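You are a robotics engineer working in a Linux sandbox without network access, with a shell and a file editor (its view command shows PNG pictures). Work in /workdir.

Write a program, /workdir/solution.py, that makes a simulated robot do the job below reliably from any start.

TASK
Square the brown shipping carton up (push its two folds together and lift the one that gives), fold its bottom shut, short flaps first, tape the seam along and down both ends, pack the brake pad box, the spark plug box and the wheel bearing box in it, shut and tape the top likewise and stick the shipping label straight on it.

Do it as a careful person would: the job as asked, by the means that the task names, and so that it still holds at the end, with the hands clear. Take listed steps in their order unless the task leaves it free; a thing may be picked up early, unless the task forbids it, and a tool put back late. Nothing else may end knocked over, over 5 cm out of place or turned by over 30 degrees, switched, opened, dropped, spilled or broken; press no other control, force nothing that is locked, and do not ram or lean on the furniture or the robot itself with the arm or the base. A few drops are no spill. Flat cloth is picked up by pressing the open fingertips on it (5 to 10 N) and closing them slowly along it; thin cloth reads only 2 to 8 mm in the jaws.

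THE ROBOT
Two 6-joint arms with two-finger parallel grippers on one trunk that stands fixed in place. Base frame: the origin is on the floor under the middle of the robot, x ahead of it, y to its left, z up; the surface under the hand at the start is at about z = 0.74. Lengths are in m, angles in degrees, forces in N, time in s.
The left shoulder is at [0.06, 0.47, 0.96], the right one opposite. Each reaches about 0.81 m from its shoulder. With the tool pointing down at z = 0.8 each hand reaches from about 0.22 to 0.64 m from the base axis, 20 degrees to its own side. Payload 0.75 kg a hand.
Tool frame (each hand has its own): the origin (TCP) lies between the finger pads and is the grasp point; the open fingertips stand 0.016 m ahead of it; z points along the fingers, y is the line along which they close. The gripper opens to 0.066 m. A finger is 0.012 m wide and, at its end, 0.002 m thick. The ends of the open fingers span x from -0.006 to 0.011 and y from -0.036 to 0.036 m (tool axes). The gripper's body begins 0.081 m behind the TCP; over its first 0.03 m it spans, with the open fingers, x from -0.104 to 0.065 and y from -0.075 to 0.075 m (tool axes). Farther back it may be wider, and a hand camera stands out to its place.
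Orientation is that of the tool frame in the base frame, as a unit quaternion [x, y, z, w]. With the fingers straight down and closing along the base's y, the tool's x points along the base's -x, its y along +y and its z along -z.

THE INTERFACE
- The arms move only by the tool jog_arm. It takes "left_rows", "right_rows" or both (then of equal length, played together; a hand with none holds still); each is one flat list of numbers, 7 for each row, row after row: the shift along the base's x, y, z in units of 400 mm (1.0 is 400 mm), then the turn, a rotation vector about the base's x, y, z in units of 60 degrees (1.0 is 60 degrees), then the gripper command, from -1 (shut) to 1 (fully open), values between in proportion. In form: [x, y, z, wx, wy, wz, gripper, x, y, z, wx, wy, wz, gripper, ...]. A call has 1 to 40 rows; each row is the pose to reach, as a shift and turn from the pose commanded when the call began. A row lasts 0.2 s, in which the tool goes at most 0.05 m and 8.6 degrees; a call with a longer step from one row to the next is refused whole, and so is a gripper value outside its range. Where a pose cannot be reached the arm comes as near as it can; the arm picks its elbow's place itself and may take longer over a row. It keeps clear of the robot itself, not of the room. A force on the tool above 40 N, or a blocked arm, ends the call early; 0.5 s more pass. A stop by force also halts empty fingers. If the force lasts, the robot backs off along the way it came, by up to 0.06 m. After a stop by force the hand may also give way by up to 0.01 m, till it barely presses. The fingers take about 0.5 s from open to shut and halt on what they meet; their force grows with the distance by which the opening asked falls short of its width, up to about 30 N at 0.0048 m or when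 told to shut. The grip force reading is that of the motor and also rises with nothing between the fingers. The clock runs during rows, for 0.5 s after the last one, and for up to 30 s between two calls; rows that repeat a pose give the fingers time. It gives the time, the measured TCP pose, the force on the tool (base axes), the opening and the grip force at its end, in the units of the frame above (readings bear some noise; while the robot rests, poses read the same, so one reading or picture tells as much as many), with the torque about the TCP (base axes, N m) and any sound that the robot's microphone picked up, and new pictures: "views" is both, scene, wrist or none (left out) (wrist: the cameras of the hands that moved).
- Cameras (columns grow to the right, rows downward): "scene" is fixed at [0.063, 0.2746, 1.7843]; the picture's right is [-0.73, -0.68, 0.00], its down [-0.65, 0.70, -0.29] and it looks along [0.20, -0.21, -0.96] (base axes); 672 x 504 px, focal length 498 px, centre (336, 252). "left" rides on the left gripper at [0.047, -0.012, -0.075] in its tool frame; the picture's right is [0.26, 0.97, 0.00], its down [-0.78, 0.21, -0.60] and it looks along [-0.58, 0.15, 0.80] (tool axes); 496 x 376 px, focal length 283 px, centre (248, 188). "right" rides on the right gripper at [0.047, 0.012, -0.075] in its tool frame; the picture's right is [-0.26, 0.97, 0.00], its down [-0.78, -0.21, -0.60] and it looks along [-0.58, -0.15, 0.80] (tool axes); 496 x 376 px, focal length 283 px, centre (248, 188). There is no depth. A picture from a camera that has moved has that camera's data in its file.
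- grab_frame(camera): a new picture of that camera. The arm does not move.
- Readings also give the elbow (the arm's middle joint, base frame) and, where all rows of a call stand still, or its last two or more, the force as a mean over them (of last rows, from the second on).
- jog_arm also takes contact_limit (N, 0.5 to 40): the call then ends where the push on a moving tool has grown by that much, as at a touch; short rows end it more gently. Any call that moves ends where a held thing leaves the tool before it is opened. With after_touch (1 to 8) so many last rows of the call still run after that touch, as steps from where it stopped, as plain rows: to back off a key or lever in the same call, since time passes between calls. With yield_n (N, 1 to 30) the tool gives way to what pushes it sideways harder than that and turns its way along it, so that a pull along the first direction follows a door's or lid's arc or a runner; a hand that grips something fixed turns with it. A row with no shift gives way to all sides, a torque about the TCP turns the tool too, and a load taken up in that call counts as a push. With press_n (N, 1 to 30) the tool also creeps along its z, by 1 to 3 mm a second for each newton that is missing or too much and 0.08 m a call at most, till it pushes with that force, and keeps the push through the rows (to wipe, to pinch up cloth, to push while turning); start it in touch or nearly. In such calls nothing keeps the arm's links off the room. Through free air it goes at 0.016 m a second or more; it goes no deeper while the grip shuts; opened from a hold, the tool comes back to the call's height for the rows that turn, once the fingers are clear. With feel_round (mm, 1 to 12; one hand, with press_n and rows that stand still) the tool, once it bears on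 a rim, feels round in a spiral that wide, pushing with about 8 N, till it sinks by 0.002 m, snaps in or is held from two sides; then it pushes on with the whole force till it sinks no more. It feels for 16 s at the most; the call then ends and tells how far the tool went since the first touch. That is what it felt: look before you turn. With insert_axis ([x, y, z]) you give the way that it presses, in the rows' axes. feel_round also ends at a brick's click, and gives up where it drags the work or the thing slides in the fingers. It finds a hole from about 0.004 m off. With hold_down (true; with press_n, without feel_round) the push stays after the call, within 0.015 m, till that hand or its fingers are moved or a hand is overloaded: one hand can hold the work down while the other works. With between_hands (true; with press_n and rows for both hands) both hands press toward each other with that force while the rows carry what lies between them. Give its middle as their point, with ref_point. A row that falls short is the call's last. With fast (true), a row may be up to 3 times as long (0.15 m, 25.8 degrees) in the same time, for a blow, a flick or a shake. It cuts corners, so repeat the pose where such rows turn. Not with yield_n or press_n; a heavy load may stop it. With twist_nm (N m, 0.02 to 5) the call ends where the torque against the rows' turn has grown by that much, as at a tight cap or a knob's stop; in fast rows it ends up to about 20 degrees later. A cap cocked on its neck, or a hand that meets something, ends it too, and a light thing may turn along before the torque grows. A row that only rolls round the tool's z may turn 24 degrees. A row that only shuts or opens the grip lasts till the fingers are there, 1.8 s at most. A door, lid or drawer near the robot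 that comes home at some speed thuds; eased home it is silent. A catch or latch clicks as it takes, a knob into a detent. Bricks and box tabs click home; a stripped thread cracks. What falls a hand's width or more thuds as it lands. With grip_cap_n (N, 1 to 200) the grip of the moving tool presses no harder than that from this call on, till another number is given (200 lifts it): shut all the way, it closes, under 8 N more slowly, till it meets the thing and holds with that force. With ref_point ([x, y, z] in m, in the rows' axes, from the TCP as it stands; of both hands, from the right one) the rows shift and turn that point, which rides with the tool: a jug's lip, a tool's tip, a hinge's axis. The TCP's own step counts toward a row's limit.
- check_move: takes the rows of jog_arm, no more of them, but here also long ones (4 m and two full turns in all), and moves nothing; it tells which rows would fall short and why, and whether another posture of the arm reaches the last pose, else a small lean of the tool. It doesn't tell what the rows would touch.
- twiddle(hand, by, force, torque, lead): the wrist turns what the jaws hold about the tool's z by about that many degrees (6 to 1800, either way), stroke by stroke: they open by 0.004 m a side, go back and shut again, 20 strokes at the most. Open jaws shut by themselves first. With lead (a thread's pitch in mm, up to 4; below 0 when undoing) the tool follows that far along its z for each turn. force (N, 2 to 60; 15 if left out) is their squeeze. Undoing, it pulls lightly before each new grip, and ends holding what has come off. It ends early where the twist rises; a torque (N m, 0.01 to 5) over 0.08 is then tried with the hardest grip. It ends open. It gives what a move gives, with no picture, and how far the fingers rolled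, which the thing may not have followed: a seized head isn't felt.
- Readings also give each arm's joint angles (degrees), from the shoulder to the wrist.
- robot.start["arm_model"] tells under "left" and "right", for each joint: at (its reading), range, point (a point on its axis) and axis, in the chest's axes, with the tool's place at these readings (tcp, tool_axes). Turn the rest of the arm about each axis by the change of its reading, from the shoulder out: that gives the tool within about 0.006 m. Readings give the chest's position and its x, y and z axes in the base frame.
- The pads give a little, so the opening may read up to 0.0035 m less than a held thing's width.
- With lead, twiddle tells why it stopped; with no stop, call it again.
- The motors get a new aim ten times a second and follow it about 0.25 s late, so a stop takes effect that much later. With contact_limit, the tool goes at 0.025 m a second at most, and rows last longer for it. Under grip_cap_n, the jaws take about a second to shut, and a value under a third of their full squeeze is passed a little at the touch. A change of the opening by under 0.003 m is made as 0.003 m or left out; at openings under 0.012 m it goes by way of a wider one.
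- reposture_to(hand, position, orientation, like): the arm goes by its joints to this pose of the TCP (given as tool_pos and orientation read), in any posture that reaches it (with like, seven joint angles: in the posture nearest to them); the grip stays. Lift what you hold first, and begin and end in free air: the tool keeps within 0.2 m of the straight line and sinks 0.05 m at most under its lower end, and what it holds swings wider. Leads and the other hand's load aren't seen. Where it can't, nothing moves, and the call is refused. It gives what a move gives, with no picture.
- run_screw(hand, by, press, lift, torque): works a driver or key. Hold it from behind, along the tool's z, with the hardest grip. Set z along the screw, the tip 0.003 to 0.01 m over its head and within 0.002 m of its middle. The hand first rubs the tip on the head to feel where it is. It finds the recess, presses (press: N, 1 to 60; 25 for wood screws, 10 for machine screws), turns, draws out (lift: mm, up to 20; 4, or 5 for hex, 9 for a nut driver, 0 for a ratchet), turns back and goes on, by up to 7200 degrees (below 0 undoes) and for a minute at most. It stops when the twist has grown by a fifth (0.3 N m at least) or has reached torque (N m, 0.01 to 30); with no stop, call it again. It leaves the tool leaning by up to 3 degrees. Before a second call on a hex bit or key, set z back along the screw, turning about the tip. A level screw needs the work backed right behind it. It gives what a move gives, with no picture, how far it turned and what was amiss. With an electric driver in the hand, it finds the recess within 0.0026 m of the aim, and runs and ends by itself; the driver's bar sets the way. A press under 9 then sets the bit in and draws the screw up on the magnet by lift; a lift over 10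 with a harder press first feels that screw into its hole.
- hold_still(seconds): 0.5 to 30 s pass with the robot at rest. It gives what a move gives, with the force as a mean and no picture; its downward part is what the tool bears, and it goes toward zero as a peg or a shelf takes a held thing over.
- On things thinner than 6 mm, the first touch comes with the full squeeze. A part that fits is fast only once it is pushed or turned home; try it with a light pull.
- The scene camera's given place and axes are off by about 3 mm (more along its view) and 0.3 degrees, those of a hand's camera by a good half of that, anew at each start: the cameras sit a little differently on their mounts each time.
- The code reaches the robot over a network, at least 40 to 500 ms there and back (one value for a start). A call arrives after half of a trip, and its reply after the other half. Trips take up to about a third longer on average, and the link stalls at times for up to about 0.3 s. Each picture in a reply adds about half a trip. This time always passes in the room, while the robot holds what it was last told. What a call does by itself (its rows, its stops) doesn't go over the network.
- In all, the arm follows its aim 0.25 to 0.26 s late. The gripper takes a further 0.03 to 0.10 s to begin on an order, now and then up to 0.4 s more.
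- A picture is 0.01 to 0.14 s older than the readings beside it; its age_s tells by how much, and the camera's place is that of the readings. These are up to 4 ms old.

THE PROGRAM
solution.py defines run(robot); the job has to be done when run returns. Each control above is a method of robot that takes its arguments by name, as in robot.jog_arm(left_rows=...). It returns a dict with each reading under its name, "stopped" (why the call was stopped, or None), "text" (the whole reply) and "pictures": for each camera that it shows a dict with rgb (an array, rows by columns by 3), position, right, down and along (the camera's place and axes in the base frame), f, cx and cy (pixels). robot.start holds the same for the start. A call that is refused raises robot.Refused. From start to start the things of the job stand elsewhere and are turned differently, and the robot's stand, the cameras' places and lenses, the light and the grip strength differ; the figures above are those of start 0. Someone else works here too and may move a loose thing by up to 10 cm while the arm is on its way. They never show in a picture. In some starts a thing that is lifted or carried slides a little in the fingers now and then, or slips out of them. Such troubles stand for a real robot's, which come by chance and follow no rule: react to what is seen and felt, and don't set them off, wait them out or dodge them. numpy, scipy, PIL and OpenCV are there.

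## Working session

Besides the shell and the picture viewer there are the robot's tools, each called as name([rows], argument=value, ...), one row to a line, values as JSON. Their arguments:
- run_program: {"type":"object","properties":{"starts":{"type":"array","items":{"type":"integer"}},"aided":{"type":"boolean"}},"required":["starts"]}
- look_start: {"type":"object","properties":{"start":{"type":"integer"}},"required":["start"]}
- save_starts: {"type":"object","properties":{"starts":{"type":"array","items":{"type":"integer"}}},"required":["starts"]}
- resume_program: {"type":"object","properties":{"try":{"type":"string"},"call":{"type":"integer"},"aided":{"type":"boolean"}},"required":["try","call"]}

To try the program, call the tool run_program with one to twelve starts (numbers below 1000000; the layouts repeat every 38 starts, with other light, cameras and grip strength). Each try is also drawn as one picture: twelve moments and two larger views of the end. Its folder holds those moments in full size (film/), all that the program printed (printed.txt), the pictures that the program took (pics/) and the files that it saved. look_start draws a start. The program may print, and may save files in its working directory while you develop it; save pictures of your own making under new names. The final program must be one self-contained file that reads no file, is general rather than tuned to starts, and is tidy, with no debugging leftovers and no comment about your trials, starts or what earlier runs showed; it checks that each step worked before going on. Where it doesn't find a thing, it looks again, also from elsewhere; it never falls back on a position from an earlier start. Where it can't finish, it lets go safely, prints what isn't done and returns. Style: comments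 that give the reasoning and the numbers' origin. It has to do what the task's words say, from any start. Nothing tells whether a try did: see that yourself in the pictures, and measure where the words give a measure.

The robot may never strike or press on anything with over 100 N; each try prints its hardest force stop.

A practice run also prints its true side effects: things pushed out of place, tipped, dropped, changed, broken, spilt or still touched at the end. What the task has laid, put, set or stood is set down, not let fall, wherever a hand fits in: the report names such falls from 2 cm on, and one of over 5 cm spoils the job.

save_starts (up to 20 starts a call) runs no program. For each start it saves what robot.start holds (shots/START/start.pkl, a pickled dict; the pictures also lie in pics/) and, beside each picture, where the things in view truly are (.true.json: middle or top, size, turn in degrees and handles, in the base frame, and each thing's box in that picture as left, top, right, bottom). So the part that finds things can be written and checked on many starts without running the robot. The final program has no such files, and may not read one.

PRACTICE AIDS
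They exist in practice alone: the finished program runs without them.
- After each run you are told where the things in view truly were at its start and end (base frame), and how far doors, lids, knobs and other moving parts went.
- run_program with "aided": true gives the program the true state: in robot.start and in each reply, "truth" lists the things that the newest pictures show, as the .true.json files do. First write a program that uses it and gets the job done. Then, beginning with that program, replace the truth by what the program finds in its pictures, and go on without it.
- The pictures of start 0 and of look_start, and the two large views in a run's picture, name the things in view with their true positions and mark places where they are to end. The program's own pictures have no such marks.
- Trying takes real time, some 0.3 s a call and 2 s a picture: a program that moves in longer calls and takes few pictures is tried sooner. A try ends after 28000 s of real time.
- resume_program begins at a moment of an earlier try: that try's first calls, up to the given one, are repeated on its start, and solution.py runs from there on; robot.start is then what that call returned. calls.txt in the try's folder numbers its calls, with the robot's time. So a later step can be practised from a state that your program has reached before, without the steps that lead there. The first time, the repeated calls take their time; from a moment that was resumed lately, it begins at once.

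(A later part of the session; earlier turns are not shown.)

```bash
cd /workdir; cat src/p1_arms.py
```

```text
import functools
import math
import re

import cv2
import numpy as np
from scipy import ndimage, optimize
from scipy.spatial.transform import Rotation

X, Y, Z = np.eye(3)
TABLE = 0.74
OPEN = 0.066


class Trouble(Exception):
    """A step did not go as it should."""


class Halted(Trouble):
    """The robot ended a move early."""


# ------------------------------------------------------------------ geometry

def unit(v):
    return np.asarray(v, float) / np.linalg.norm(v)


def rot(axis, degrees):
    return Rotation.from_rotvec(unit(axis) * math.radians(degrees)).as_matrix()


def sin(degrees):
    return math.sin(math.radians(degrees))


def cos(degrees):
    return math.cos(math.radians(degrees))


def heading(degrees):
    return np.array([cos(degrees), sin(degrees), 0.0])


def azimuth(v):
    return math.degrees(math.atan2(v[1], v[0]))


def wrap(degrees, period=360.0):
    return (degrees + period / 2) % period - period / 2


def turn_between(a, b):
    """Rotation vector, in degrees, that takes orientation a to b."""
    return np.degrees(Rotation.from_matrix(b @ a.T).as_rotvec())


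def turned(axes, by):
    return Rotation.from_rotvec(np.radians(by)).as_matrix() @ axes


DOWN = np.diag([-1.0, 1.0, -1.0])
TIP = np.array([0.0, 0.0, 0.0155])      # the ends of the shut fingers, in the tool frame


def tilt(toward, lean, roll=0.0):
    """Fingers leaning off straight down so that they point toward an azimuth.
    Roll 0: jaws side by side, camera underneath; +-90: one jaw over the other."""
    return rot(Z, toward) @ rot(Y, -lean) @ DOWN @ rot(Z, roll)


def at(point, axes, offset=TIP):
    """The tool pose that puts a point of the tool at a place."""
    return np.asarray(point, float) - axes @ offset, axes


def jaw(axes, toward, back=0.0, opening=OPEN):
    """The tool-frame place of the end of that open finger which lies toward a direction;
    with back, of a point that far up its outer face, which slopes by 24 degrees."""
    return np.array([0, (opening / 2 + 0.445 * back) * np.sign(axes[:, 1] @ toward), TIP[2] - back])


# ------------------------------------------------------------------ the arms

# Link lengths and joint ranges as robot.start["arm_model"] gives them.
UPPER, FORE, HAND, ELBOW_OFFSET = 0.3059, 0.300, 0.1998, 11.31
REACH = UPPER + FORE - 0.013        # of the wrist, short of a straight elbow
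JOINT_RANGE = np.array([[-175, 175], [-104, 70], [2, 178], [-175, 175], [-105, 126], [-175, 175]])
# How far each joint stays behind its command by friction (degrees) and how far it gives
# (degrees per N m). These and the weights in Arm.sag are fitted to the joints' readings.
FRICTION = np.array([0.27, 0.50, 0.42, 0.11, 0.11, 0.28])
SOFTNESS = np.array([0.82, 0.30, 0.30, 0.75, 0.30, 2.0])
JOINT_ERRORS = np.array([1.0, 0.4, 0.4, 2.5, 2.0, 3.0])      # by about so many degrees the joints' readings are off


def joint_room(q):
    return np.minimum(q - JOINT_RANGE[:, 0], JOINT_RANGE[:, 1] - q).min()


class Arm:
    """One arm's readings, and a model of it that tells which command brings the tool to a pose
    with a given push. The joints are so soft (up to 6 mm for each newton) that a push is best
    made by adding the joints' give to the command."""

    def __init__(self, name, reading):
        self.name = name
        self.side = 1 if name == 'left' else -1
        self.shoulder = np.array([0.06, 0.47 * self.side, 0.96])
        self.errors = np.zeros(6)       # what the joints truly stand at, less what they read
        self.read(reading)
        self.grip = self.width
        self.slack = np.zeros(6)
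        self.push = np.zeros(3)         # the force that the tool is to exert,
        self.contact = TIP              # at this point of the tool
        self.load, self.load_at = 0.0, np.zeros(3)
        self.holding = None
        self.learn()

    def read(self, reading):
        self.told = np.array(reading[self.name + '_tool_pos'], float), Rotation.from_quat(reading[self.name + '_orientation']).as_matrix()
        self.force = np.array(reading[self.name + '_wrist_force'], float)
        self.width = reading[self.name + '_width']
        q = np.delete(reading[self.name + '_joint angles'], 2).astype(float)
        q[[0, 3, 5]] *= -self.side      # the left arm counts its rolling joints the other way
        self.joints = self.inverse(*self.told, q) + self.errors
        self.pos, self.axes = self.forward(self.joints)

    def correct(self, errors):
        self.errors, self.joints = self.errors + errors, self.joints + errors
        self.aim = self.pos, self.axes = self.forward(self.joints)

    def carried(self, eye, axes, q, change):
        """Where the hand's camera gets to when the joints change from q."""
        (pos, hand), (new_pos, new_hand) = self.forward(q), self.forward(q + change)
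        return new_pos + new_hand @ hand.T @ (eye - pos), axes @ hand @ new_hand.T

    def point(self):
        return self.pos + self.axes @ self.contact

    def lag(self):
        """How far the contact point stays behind its aim."""
        return self.aim[0] + self.aim[1] @ self.contact - self.point()

    def forward(self, q):
        waist = rot(Z, q[0])
        fore = waist @ rot(Y, q[1] + q[2])
        axes = fore @ rot(Z, q[3]) @ rot(Y, q[4]) @ rot(Z, q[5])
        elbow = self.shoulder + UPPER * (waist @ rot(Y, q[1] + ELBOW_OFFSET))[:, 2]
        return elbow + FORE * fore[:, 2] + HAND * axes[:, 2], axes

    def inverse(self, pos, axes, near=None):
        w = pos - HAND * axes[:, 2] - self.shoulder
        d = min(np.linalg.norm(w), UPPER + FORE - 1e-6)
        waist = azimuth(w)
        pitch = math.degrees(math.atan2(math.hypot(w[0], w[1]), w[2]))
        upper = pitch - math.degrees(math.acos((UPPER ** 2 + d * d - FORE ** 2) / (2 * UPPER * d)))
        fore = pitch + math.degrees(math.acos((FORE ** 2 + d * d - UPPER ** 2) / (2 * FORE * d)))
        m = (rot(Z, waist) @ rot(Y, fore)).T @ axes
        wrist = np.degrees([math.atan2(m[1, 2], m[0, 2]), math.acos(np.clip(m[2, 2], -1, 1)),
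                            math.atan2(m[2, 1], -m[2, 0])])
        if near is not None:            # the wrist reaches each orientation in two ways
            both = [near[3:] + wrap(c - near[3:]) for c in (wrist, wrist * [1, -1, 1] + [180, 0, 180])]
            wrist = min(both, key=lambda c: np.abs(c - near[3:]).sum())
        return np.r_[waist, upper - ELBOW_OFFSET, fore - upper + ELBOW_OFFSET, wrist]

    def within_reach(self, pos, axes, *rest, about=np.zeros(3)):
        """The same pose, with the hand leaning about one of its points till the wrist can get there."""
        for _ in range(100):
            wrist = pos - HAND * axes[:, 2] - self.shoulder
            if np.linalg.norm(wrist) <= REACH:
                break
            pos, axes = at(pos + axes @ about, rot(np.cross(axes[:, 2], wrist), 0.5) @ axes, about)
        return (pos, axes, *rest)

    def posture(self, poses):
        """The joint angles for the first of these poses from which the arm can follow them all,
        and the room in degrees that is left to the joints' ends on the way."""
        q = self.inverse(*poses[0][:2])
        choices = []
        for first in (q, np.r_[q[:3], wrap(q[3:] * [1, -1, 1] + [180, 0, 180])]):
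            now, room = first, np.inf
            for pose in poses:
                now = self.inverse(*pose[:2], now)
                room = min(room, joint_room(now - self.errors))
            choices.append((first, room))
        return min(choices, key=lambda c: abs(c[0][3]) + 22 * max(0, 8 - c[1]))

    def sag(self, q):
        """Degrees to add to each joint to make up for the arm's weight."""
        upper, fore, roll, bend = q[1] + ELBOW_OFFSET, q[1] + q[2], q[3], q[4]
        elbow, wrist = UPPER * sin(upper), FORE * sin(fore)
        hand = HAND * (sin(fore) * cos(bend) + cos(fore) * cos(roll) * sin(bend))
        return np.array([0, -2.9 * elbow - 1.8 * wrist - 1.3 * hand, -1.8 * wrist - 1.0 * hand,
                         2.5 * HAND * sin(fore) * sin(roll) * sin(bend),
                         -1.6 * HAND * (cos(fore) * sin(bend) + sin(fore) * cos(roll) * cos(bend)), 0])

    def levers(self, q, offset):
        """Metres that a point of the tool moves for a radian of each joint."""
        places = np.array([pos + axes @ offset for pos, axes in map(self.forward, q + 0.01 * np.eye(7, 6, -1))])
        return (places[1:] - places[0]) / math.radians(0.01)

    def give(self):
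        """Metres that the contact point gives for each newton, as a matrix."""
        levers = self.levers(self.joints, self.contact)
        return levers.T @ np.diag(np.radians(SOFTNESS)) @ levers

    def lead(self, q, slack, push):
        """The command under which the joints come to rest at q."""
        q = q + self.sag(q) + slack
        if push.any():
            q = q + SOFTNESS * (self.levers(q, self.contact) @ push)
        if self.load:
            q = q + SOFTNESS * self.levers(q, self.load_at)[:, 2] * self.load
        return self.forward(q - self.errors)

    def follow(self, pos, axes, before):
        """The joint angles for the next pose of a path. With the wrist nearly straight, its two rolling
        joints would whirl against each other, and the robot gives up. One can stand in for the other
        there, so they are kept slow and off their ends at the cost of a slight turn of the hand."""
        q = self.inverse(pos, axes, before)
        pace, limit = 8 + abs(q[4]), 172 - 30 / (1 + abs(q[4]))
        low, high = np.clip(JOINT_RANGE + [2, -2], -limit, limit).T + self.errors
        roll = np.clip(q[3], before[3] - pace, before[3] + pace)
        last = q[5] + (q[3] - roll) * cos(q[4])
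        roll = np.clip(roll + (last - np.clip(last, low[5], high[5])) * cos(q[4]), low[3], high[3])
        eased = np.clip(np.r_[q[:3], roll, q[4] * cos(q[3] - roll), q[5] + (q[3] - roll) * cos(q[4])], low, high)
        if not np.allclose(eased, q): CLIPS.append((self.name, np.round(q), np.round(eased)))  # DEBUG
        return q if np.allclose(eased, q) else self.shift_to(pos, eased)

    def steps(self, path):
        """Commands for a dense path of (pos, axes, opening, push)."""
        before, slack, out = self.inverse(*self.aim, self.joints), self.slack, []
        for pos, axes, grip, push in path:
            q = self.follow(pos, axes, before)
            slack = np.clip(slack + 15 * (q - before), -FRICTION, FRICTION)
            before = q
            out.append((*self.lead(q, slack, push), grip, push, slack, self.forward(q)))
        return out

    def shift_to(self, pos, q):
        """Bring the tool to a place by the shoulder and elbow alone, keeping off their ends and
        keeping the wrist from over the shoulder, where the arm would whirl round."""
        now = q.copy()
        for _ in range(6):
            pos = pos + max(0, 0.09 - UPPER * sin(now[1] + ELBOW_OFFSET) - FORE * sin(now[1] + now[2])) * heading(now[0])
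            levers = self.levers(now, np.zeros(3))[:3]
            now[:3] += np.degrees(np.linalg.solve(levers @ levers.T + 0.002 * np.eye(3), levers @ (pos - self.forward(now)[0])))
            now = np.clip(now, np.minimum(q, JOINT_RANGE[:, 0] + 20), np.maximum(q, JOINT_RANGE[:, 1] - 20))
        return now

    def way_to(self, pos, q):
        """Poses that take the tool to a place in a straight line while the wrist's joints turn
        evenly to those of q. Unlike an even turn of the tool, this can pass a straight wrist. It has to do so
        briskly, with the other joints at rest, or the robot begins to whirl the wrist round the other way."""
        start = self.inverse(*self.aim, self.joints)
        count = math.ceil(max(np.abs(q - start).sum() / 9, np.linalg.norm(pos - self.aim[0]) / 0.04, 1))
        way = np.linspace(np.r_[start, self.aim[0]], np.r_[q, pos], count + 1)[1:]
        if start[4] * q[4] < 0 and abs(q[4] - start[4]) > 16:
            passed = np.argmax(way[:, 4] * q[4] > 0)
            way[:-1, 4] = np.sign(way[:-1, 4]) * np.maximum(np.abs(way[:-1, 4]), 12)
            way = np.insert(way, [passed] * 3, way[passed], axis=0)
            way[passed:passed + 3, 4] = np.sign(q[4]) * np.array([-12, -4, 4])
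        return [self.forward(self.shift_to(step[6:], step[:6])) for step in way]

    def over(self, pos, axes, height):
        """That far above a pose, with the wrist's joints as they are there."""
        return self.forward(self.shift_to(pos + height * Z, self.inverse(pos, axes, self.joints)))

    def learn(self):
        """In free air, whatever is left between aim and reading is an error in the estimate of
        the robot's command, from which all rows count."""
        self.command = self.lead(self.joints, self.slack, self.push)
        self.aim = (self.pos, self.axes)

    def rebase(self):
        """After a stop the robot takes the measured pose as its command."""
        self.command, self.aim = self.told, (self.pos, self.axes)
        self.push = np.zeros(3)
        self.slack = np.clip(-self.sag(self.joints), -FRICTION, FRICTION)


class Rig:
    """Moves both arms along waypoints (pos, axes, opening, push); None keeps a value."""

    def __init__(self, robot):
        self.robot = robot
        self.left, self.right = self.arms = Arm('left', robot.start), Arm('right', robot.start)
        self.heard = []
        self.scene_error = np.zeros(3)      # of that camera's given place
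        self.time = robot.start['time_s']  # DEBUG

    def note(self, reading):
        for arm in self.arms:
            arm.read(reading)
        self.heard += re.findall(r'\w+', ' '.join(re.findall(r'heard: (.*)', reading['text'])))
        self.time = reading['time_s']  # DEBUG
        remark(reading)  # DEBUG

    def move(self, paths, speed=0.15, turn=35.0, touching=False, wait=0, **options):
        if not paths:
            return
        paths = {a: [w] if isinstance(w, tuple) else list(w) for a, w in paths.items()}
        dense = {a: [] for a in paths}
        now = {a: (*a.aim, a.grip, a.push) for a in paths}
        for i in range(max(map(len, paths.values()))):
            goal = {a: tuple(old if new is None else np.asarray(new, float)
                             for old, new in zip(now[a], (*w[min(i, len(w) - 1)], None, None, None)))
                    for a, w in paths.items()}
            turns = {a: turn_between(now[a][1], goal[a][1]) for a in paths}
            seconds = max(max(np.linalg.norm(goal[a][0] - now[a][0]) / speed, np.linalg.norm(turns[a]) / turn,
                              np.linalg.norm(goal[a][3] - now[a][3]) / 15) for a in paths)
            count = max(1, math.ceil(seconds / 0.2 - 1e-6))
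            for a in paths:
                for f in np.arange(1, count + 1) / count:
                    pos, grip, push = (now[a][k] + f * (goal[a][k] - now[a][k]) for k in (0, 2, 3))
                    dense[a].append(a.within_reach(pos, turned(now[a][1], f * turns[a]), grip, push))
            now = goal
        self.play({a: a.steps(dense[a] + dense[a][-1:] * wait) for a in paths}, options)
        if not touching:
            for a in paths:
                a.learn()

    def play(self, wanted, options, patience=4):
        clips()  # DEBUG
        steps, last = {a: [] for a in wanted}, {a: a.command for a in wanted}
        for row in zip(*wanted.values()):       # a row may be 0.05 m and 8.6 degrees long
            row = dict(zip(wanted, row))
            turns = {a: turn_between(last[a][1], row[a][1]) for a in row}
            count = max(math.ceil(max(np.linalg.norm(row[a][0] - last[a][0]) / 0.049,
                                      np.linalg.norm(turns[a]) / 8.5, 0.1)) for a in row)
            for a in row:
                steps[a] += [(last[a][0] + f * (row[a][0] - last[a][0]), turned(last[a][1], f * turns[a]), *row[a][2:])
                             for f in np.arange(1, count + 1) / count]
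            last = row
        total, first = len(next(iter(steps.values()))), 0
        while first < total:
            end = first + 1                     # a call takes 40 rows, and turns of under 180 degrees
            while end < min(total, first + 40) and all(
                    np.linalg.norm(turn_between(a.command[1], steps[a][end][1])) < 170 for a in steps):
                end += 1
            rows = {a.name + '_rows': [float(x) for pos, axes, grip, *_ in steps[a][first:end]
                                       for x in (*(pos - a.command[0]) / 0.4, *turn_between(a.command[1], axes) / 60,
                                                 np.clip(2 * grip / OPEN - 1, -1, 1))] for a in steps}
            reading = self.robot.jog_arm(**rows, **options)
            self.note(reading)
            short = re.search(r'(left|right) hand out of reach.*?row (\d+)(?:.*short by ([\d.]+) m)?', reading['text'])
            if short:
                end = first + int(short.group(2))
            for a in steps:
                pos, axes, a.grip, a.push, a.slack, a.aim = steps[a][end - 1]
                a.command = (pos, axes)
            if reading['stopped']:
                for a in steps:
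                    a.rebase()
                why = str(reading['stopped'])
                if 'left the tool' not in why or any(a.holding and a.name + ' hand' in why for a in steps):
                    raise Halted(why)
                row = first + int(re.search(r'row (\d+)', why).group(1)) - 1        # nothing was meant to be held
                return self.play({a: steps[a][min(row, total - 1):] for a in steps}, options, patience)
            if short:                           # that ended the call; the rows after it may well be reached
                getattr(self, short.group(1)).learn()
                if patience <= 0:
                    raise Halted(short.group())
                return self.play({a: steps[a][end:] for a in steps}, options, patience - min(float(short.group(3) or 1) / 0.03, 1))
            first = end

    def travel(self, goals, above=0.0, then=None):
        """Go through free air to the first of each arm's poses, in a posture that suits them all, or to a height
        above it and then to another. The hand may roll right round on the way; it has done so at the first height."""
        goals = {a: [a.within_reach(*pose) for pose in ([g] if isinstance(g, tuple) else g)] for a, g in goals.items()}
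        postures = {a: a.posture(g)[0] for a, g in goals.items()}

        def go(height):
            self.move({a: [(*pose, *g[0][2:3]) for pose in a.way_to(g[0][0] + height * Z, postures[a])] for a, g in goals.items()},
                      speed=0.25, turn=42)

        go(above)
        for a, q in postures.items():
            if abs(q[4]) > 15 and abs(a.joints[3] - q[3]) > 90:     # the wrist went round the other way
                print('REPOSTURE', a.name, np.round(a.joints), np.round(q))  # DEBUG
                self.note(self.robot.reposture_to(
                    hand=a.name, position=a.command[0].tolist(), orientation=Rotation.from_matrix(a.command[1]).as_quat().tolist(),
                    like=np.insert(q * [-a.side, 1, 1, -a.side, 1, -a.side], 2, 0).tolist()))
                a.learn()
        if then is not None:
            go(then)

    def hoist(self, arm, height):
        """Raise a hand by the shoulder and elbow alone."""
        self.move({arm: arm.way_to(arm.aim[0] + height * Z, arm.joints)}, speed=0.2)

    def place(self, paths, within=0.0012, **options):
        """Move through free air, and correct until the readings are on the last waypoint."""
        self.move(paths, **options)
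        goals = {a: (w if isinstance(w, tuple) else w[-1])[:2] for a, w in paths.items()}
        for limit in (0.03, 0.015, 0.012, 0.01):
            miss = {a: np.linalg.norm(g[0] - a.pos) for a, g in goals.items()}
            if max(miss.values()) > limit:
                raise Halted('a hand does not get to its place')
            if max(miss.values()) > within and limit > 0.01:
                self.move({a: g for a, g in goals.items() if miss[a] > within})

    def grip(self, arm, opening, newtons=200):
        self.move({arm: (None, None, opening)}, touching=True, wait=6 if newtons < 200 else 4, grip_cap_n=newtons)

    def wait(self, seconds):
        self.note(self.robot.hold_still(seconds=seconds))

    def look(self, camera='scene'):
        """A picture, with the camera's pose corrected."""
        picture = self.robot.grab_frame(camera=camera)['pictures'][camera]
        eye, axes = np.array(picture['position'], float), np.array([picture[k] for k in ('right', 'down', 'along')], float)
        if camera == 'scene':
            eye += self.scene_error
        else:
            arm = getattr(self, camera)
            eye, axes = arm.carried(eye, axes, arm.joints - arm.errors, arm.errors)
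        return {**picture, 'position': eye, 'right': axes[0], 'down': axes[1], 'along': axes[2]}
```

```bash
cd /workdir; cat src/p2_things.py src/dbg.py src/dbg_eyes.py dev/full.py
```

```text
# ------------------------------------------------------------------ the things

# The carton, measured in pictures: half the distances between its hinges, the height of its
# walls, the depth of its flaps and the thickness of its board.
HALF_LONG, HALF_WIDE, WALL, FLAP, BOARD = 0.120, 0.085, 0.101, 0.086, 0.004
# Heights of the long flaps' hinges while it stands on its open top flaps, and on its shut bottom.
BOTTOM_UP, UPRIGHT = TABLE + FLAP + WALL + 0.0005, TABLE + WALL + 0.002
FLOOR = TABLE + 2 * BOARD
BOXES = {'brake pad box': (0.082, 0.052, 0.030), 'spark plug box': (0.088, 0.044, 0.024),
         'wheel bearing box': (0.054, 0.054, 0.024)}
FLAT_SPAN, FLAT_DEPTH = HALF_LONG + HALF_WIDE, WALL / 2 + FLAP     # half its size while it lies flat
LABEL, FEEDER, FEEDER_BEHIND = (0.114, 0.076), (0.118, 0.120, 0.075), 0.026
# The tape gun lies on its side plate. Its frame: x from the handle to the head, z up.
GUN_MIDDLE = TABLE + 0.029
GUN_GRIP, GUN_ROLLER, GUN_WEIGHT = np.array([-0.042, -0.017, -0.005]), np.array([0.1415, -0.0485, 0]), 3.3
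GUN_HUB, HUB_RADIUS, ROLL_RADIUS, ROLLER_RADIUS, TAPE_WIDTH = np.array([0.037, 0.008]), 0.037, 0.055, 0.012, 0.048


class Spot:
    """Where a thing stands: its middle and the azimuth of its length. Called with distances
    along it and across it and a height, it gives that point."""

    def __init__(self, centre, yaw):
        self.centre, self.yaw = np.array([centre[0], centre[1], 0.0]), yaw
        self.u, self.v, self.axes = heading(yaw), heading(yaw + 90), rot(Z, yaw)

    def __call__(self, along, across, height):
        return self.centre + along * self.u + across * self.v + height * Z

    def __repr__(self):  # DEBUG
        return f'({self.centre[0]:.4f},{self.centre[1]:.4f},{self.yaw:.1f})'  # DEBUG

    def placed(self, points):
        return self.centre + points @ self.axes.T

    def moved(self, along, across=0.0, turn=0.0):
        return Spot(self(along, across, 0), self.yaw + turn)

    def toward(self, other, share):
        return Spot(self.centre + share * (other.centre - self.centre), self.yaw + share * (other.yaw - self.yaw))

    def facing(self, yaw, period=180):
        """The same place, named by that one of its equal turns which is nearest to yaw."""
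        return Spot(self.centre, yaw + wrap(self.yaw - yaw, period))


def on_flap(carton, out, hinge, angle, radius, gap=BOARD):
    """A point just outside the flap on the side toward out, and the flap's normal there.
    The angle counts inward from upright. The short flaps hinge one board lower."""
    short = abs(out @ carton.u) > 0.5
    normal = sin(angle) * Z + cos(angle) * out
    point = carton(0, 0, hinge - BOARD * short) + (HALF_LONG if short else HALF_WIDE) * out
    return point + radius * (cos(angle) * Z - sin(angle) * out) + gap * normal, normal


def corners(x, y, z):
    return np.array(np.meshgrid(x, y, z)).reshape(3, -1).T


# Points round the flat carton, from the middle of the long wall that lies on the table.
FLAT_RIM = np.vstack([corners(np.linspace(-1, 1, 21), [-1, 1], [0]), corners([-1, 1], np.linspace(-1, 1, 15), [0])]
                     ) * [FLAT_SPAN, FLAT_DEPTH, 0] + [HALF_WIDE, 0, TABLE + 0.005]


def hand_shape(opening):
    """Points on the hand, in the tool frame: the tapering fingers, their rail, the motor and
    the two lumps beside it."""
    fingers = [corners([-0.006 - 0.25 * b, 0.002, 0.009 + 0.25 * b], np.outer([-1, 1], [opening / 2, opening / 2 + 0.003 + 0.42 * b]),
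                       [TIP[2] - b]) for b in np.linspace(0, 0.07, 6)]
    return np.vstack(fingers + [corners([-0.025, 0, 0.025], np.linspace(-0.075, 0.075, 7), [-0.081, -0.106]),
                                corners([-0.104, -0.082, -0.06], [-0.021, 0.021], [-0.105, -0.135]),
                                corners([0.037, 0.062], [-0.025, 0, 0.025], [-0.065, -0.088]),
                                corners([-0.032, 0.032], [-0.032, 0.032], [-0.14, -0.18, -0.225])])


class Block:
    """A box-shaped obstacle that reaches down to the floor."""

    def __init__(self, spot, length, width, top):
        self.middle, self.axes, self.half = spot(0, 0, top / 2), spot.axes, np.array([length, width, top]) / 2

    def distance(self, points):
        """From the nearest of these points; below zero inside."""
        beyond = np.abs((points - self.middle) @ self.axes) - self.half
        return (np.linalg.norm(np.maximum(beyond, 0), axis=-1) + np.minimum(beyond.max(axis=-1), 0)).min()


# The robot's own platform ends at x = 0.16 and z = 0.83, and the robot keeps its hands 21 mm off it.
PLATFORM = Block(Spot((-0.119, 0), 0), 0.6, 1.6, 0.845)


def blocks(name, spot):
    """The room that a thing takes up."""
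    if name in BOXES:
        return [Block(spot, *BOXES[name][:2], TABLE + BOXES[name][2])]
    if name == 'label':
        return [Block(spot, *LABEL, TABLE + FEEDER[2]), Block(spot.moved(FEEDER_BEHIND), *FEEDER[:2], TABLE + FEEDER[2])]
    top = 2 * GUN_MIDDLE - TABLE
    return [Block(spot.moved(-0.089, -0.017), 0.128, 0.024, GUN_MIDDLE + 0.013), Block(spot.moved(0.12, -0.03), 0.07, 0.066, top)] + [
        Block(spot.moved(*GUN_HUB, turn), 0.104, 0.058, top) for turn in (0, 60, 120)]


def clearance(points, obstacles):
    return min(block.distance(points) for block in obstacles)


def hand_points(pos, axes, opening=OPEN, *_):
    return pos + hand_shape(opening) @ axes.T

# ---- debug helpers
import pickle, traceback
np.set_printoptions(linewidth=200, suppress=True, precision=4)
CLIPS = []; SHOTS = []; DATA = []
def clips():
    if CLIPS:
        c = max(CLIPS, key=lambda c: np.abs(c[1] - c[2]).max())
        if np.abs(c[1] - c[2]).max() > 12: print('CLIP', len(CLIPS), c[0][0], c[1][3:].astype(int), c[2][3:].astype(int))
        CLIPS.clear()
def remark(r):
    rem = [l for l in r['text'].split('\n') if l and not l.startswith(('left_', 'right_', 'chest', 'time_s', 'left joints', 'right joints', 'stops so far', 'heard: rip', 'heard: snap'))]
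    if rem: print('REMARK', r['time_s'], rem)
def short_names(r):
    return {t['name'].replace('brown shipping carton', 'C').replace(' flap', '').replace('bottom', 'bot').replace('C ', ''): t for t in r.get('truth', [])}
def truth(rig, cam='scene'):
    r = rig.robot.grab_frame(camera=cam); SHOTS.append((cam, np.asarray(r['pictures'][cam]['position']).tolist(), int(np.asarray(r['pictures'][cam]['rgb'], int).sum()), r.get('truth')))
    return short_names(r)
def corner(T):
    for k, f in (('left wall', 0), ('right wall', 0), ('back wall', 1)):
        if k in T: return 180 - T[k]['now'] if f else T[k]['now']
def state(rig, cam='scene', names=(), T=None):
    T = T or truth(rig, cam); c = T.get('C', {})
    print('  t', rig.time, 'ang', corner(T), c.get('centre'), 'yaw', c.get('yaw'), 'tilt', c.get('tilt'), {k: round(v['now']) for k, v in sorted(T.items()) if k.endswith(('top', 'bot')) and abs(v['now']) > 2},
          [(k[:5], v.get('centre'), v.get('yaw'), v.get('tilt')) for k, v in T.items() if any(n in k for n in names)] or '')
    return T
def show(*arms):
    for a in arms: print(' ', a.name[0], 'lag', np.round(a.lag() * 1000).astype(int), 'F', np.round(a.force).astype(int), 'at', np.round(a.point(), 3), 'q', np.round(a.joints).astype(int), end='')
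    print()
def resumed(rig):
    for a in rig.arms:
        if rig.robot.start[a.name + '_grasp_force'] > 8: a.grip = 0
def guarded(f):
    def run(robot):
        try: f(robot)
        except Exception: print(traceback.format_exc()[-900:])
        pickle.dump(SHOTS, open('truths.pkl', 'wb')); pickle.dump(DATA, open('data.pkl', 'wb')); print('\n' * 3 + ' ' * 3000)
    return run
_look = Rig.look
def look(self, camera='scene'):
    real, box = self.robot, []
    self.robot = type('R', (), {'grab_frame': staticmethod(lambda **k: box.append(real.grab_frame(**k)) or box[0])})
    try: p = _look(self, camera)
    finally: self.robot = real
    self.last = {**box[0], 'pictures': {camera: p}}; return p
Rig.look = look
def _check(self, what, cam='scene', *names):
    print('--', what, end=' '); show(*self.arms); state(self.rig, cam, names)
def _check_gun(self, what, top):
    c, R = self.carton, self.right; T = truth(self.rig); g = T.get('red tape gun'); F = np.c_[c.u, c.v, Z]
    G = R.axes @ self.seat.T; I = lambda x: ' '.join('%d' % round(v) for v in x); true = ''
    mid = [np.array(T[k]['centre']) + 0.122 * c.u * np.sign((c.centre - T[k]['centre']) @ c.u) for k in ('left wall', 'right wall') if k in T]
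    if mid: self.mid = mid[0] * [1, 1, 0]
    mid = getattr(self, 'mid', c.centre)
    if g:
        d = unit(np.array(g['centre']) - g['handles'][0]); z = G[:, 2] * [1, 1, 0]; z = unit(z) * sin(g.get('tilt', 90)) + Z * cos(g.get('tilt', 90)); z = unit(z - d * (z @ d)); Gt = np.c_[d, np.cross(z, d), z] @ rot(Z, -10.3)
        place = (g['centre'] + Gt @ GUN_ROLLER - mid - top * Z) @ F
        true = 'TRUE %s psi %.0f hv %.0f t%d' % (I(1000 * (g['centre'] + Gt @ GUN_ROLLER - mid - top * Z) @ F), math.degrees(math.atan2(Gt[:, 0] @ c.u, -Gt[2, 0])), 1000 * (g['handles'][0] - mid) @ c.v, g.get('tilt', 0))
    print('--', what if isinstance(what, str) else I(np.array(what) * [1000, 1000, 1, 1, 1, 1, 1000][:len(what)]), '| rol', I(1000 * (R.point() - c(0, 0, top)) @ F), '| F', I(R.force @ F), '|',
          true, ('box ' + I(1000 * (mid - c.centre) @ F[:, :2])) * isinstance(what, str), 'w%.1f' % (1000 * R.width), ''.join(h[0] for h in self.rig.heard), 'o', I(turn_between(R.aim[1], R.axes) @ F))
    DATA.append(dict(what=what, q=R.joints.copy(), read=(R.pos, R.axes), gun=g, push=R.push.copy(), seat=self.seat, yaw=c.yaw, w=R.width))
    return place if g else None
Job.check, Job.check_gun = _check, _check_gun
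def face(d, o, a, b, w, h, px=0.0005):
    i, j = np.meshgrid(np.arange(w / px), np.arange(h / px)); P = o + i[..., None] * px * a + j[..., None] * px * b - d['position']
    z = P @ d['along']; return cv2.remap(np.ascontiguousarray(d['rgb']), (d['cx'] + d['f'] * (P @ d['right']) / z - 0.5).astype('f4'), (d['cy'] + d['f'] * (P @ d['down']) / z - 0.5).astype('f4'), cv2.INTER_CUBIC)
KEPT = [0]
def keep(view, bodies):
    im = cv2.resize(view.rgb[..., ::-1], None, fx=2, fy=2, interpolation=cv2.INTER_CUBIC); P = np.vstack(bodies); a, b, t, n = view.outline(bodies)
    for p in view.pixels(P[a] + t * (P[b] - P[a])): cv2.circle(im, (int(2 * p[0] + 1), int(2 * p[1] + 1)), 1, (255, 255, 0), -1)
    if im.shape[1] > 1000:
        c = np.clip(np.int32(2 * view.pixels(P.mean(0))), [248, 188], [im.shape[1] - 248, im.shape[0] - 188]); im = im[c[1] - 188:c[1] + 188, c[0] - 248:c[0] + 248]
    else: im = cv2.resize(im, None, fx=0.5, fy=0.5, interpolation=cv2.INTER_AREA)
    KEPT[0] += 1; cv2.imwrite('fit%02d.jpg' % KEPT[0], im)
def _report(self, name, spot, share, corner_=None):
    T = short_names(self.rig.last); t = None; more = ''
    if name == 'carton':
        yaw = next((T[k]['yaw'] for k in ('C', 'inside') if k in T), None)
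        for p, q in (('left wall', 'right wall'), ('C', 'back wall')):
            if p in T and q in T and yaw is not None: t = Spot((np.array(T[p]['centre']) + T[q]['centre']) / 2, yaw); break
        more = 'corner %.1f true %s' % (corner_, corner(T)) + ' ' + str({k: round(v['now']) for k, v in sorted(T.items()) if k.endswith(('top', 'bot')) and abs(v['now']) > 2})
    elif name == 'lying':
        more = 'corner %.1f true %s' % (corner_, corner(T))
        if 'C' in T: t = Spot(T['C']['centre'], T['C']['yaw'])
    else:
        k = {'gun': 'red tape gun', 'label': 'shipping label'}.get(name, name)
        if k in T: t = Spot(T[k]['centre'], T[k]['yaw'] + 90 * (name == 'label'))
    print('SEE', name[:6], spot, '%.2f' % share, '' if t is None else 'err %.0f %.0f %.0f' % (*(1000 * (spot.centre - t.centre)[:2]), wrap(spot.yaw - t.yaw, 90)), more)
def _show_tape(self, view):
    c, top = self.carton, self.hinge + BOARD; KEPT[0] += 1
    cv2.imwrite('fit%02d.jpg' % KEPT[0], face(self.rig.last['pictures']['scene'], c(-0.2, 0.15, top), c.u, -c.v, 0.3968, 0.3008, 0.0008)[..., ::-1])
Job.report, Job.show_tape, Job.keep = _report, _show_tape, staticmethod(keep)
def do(job, first=0, last=99):
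    for what, step in job.steps()[first:last]:
        print('=====', what, job.rig.time); step()
run = guarded(run)
```

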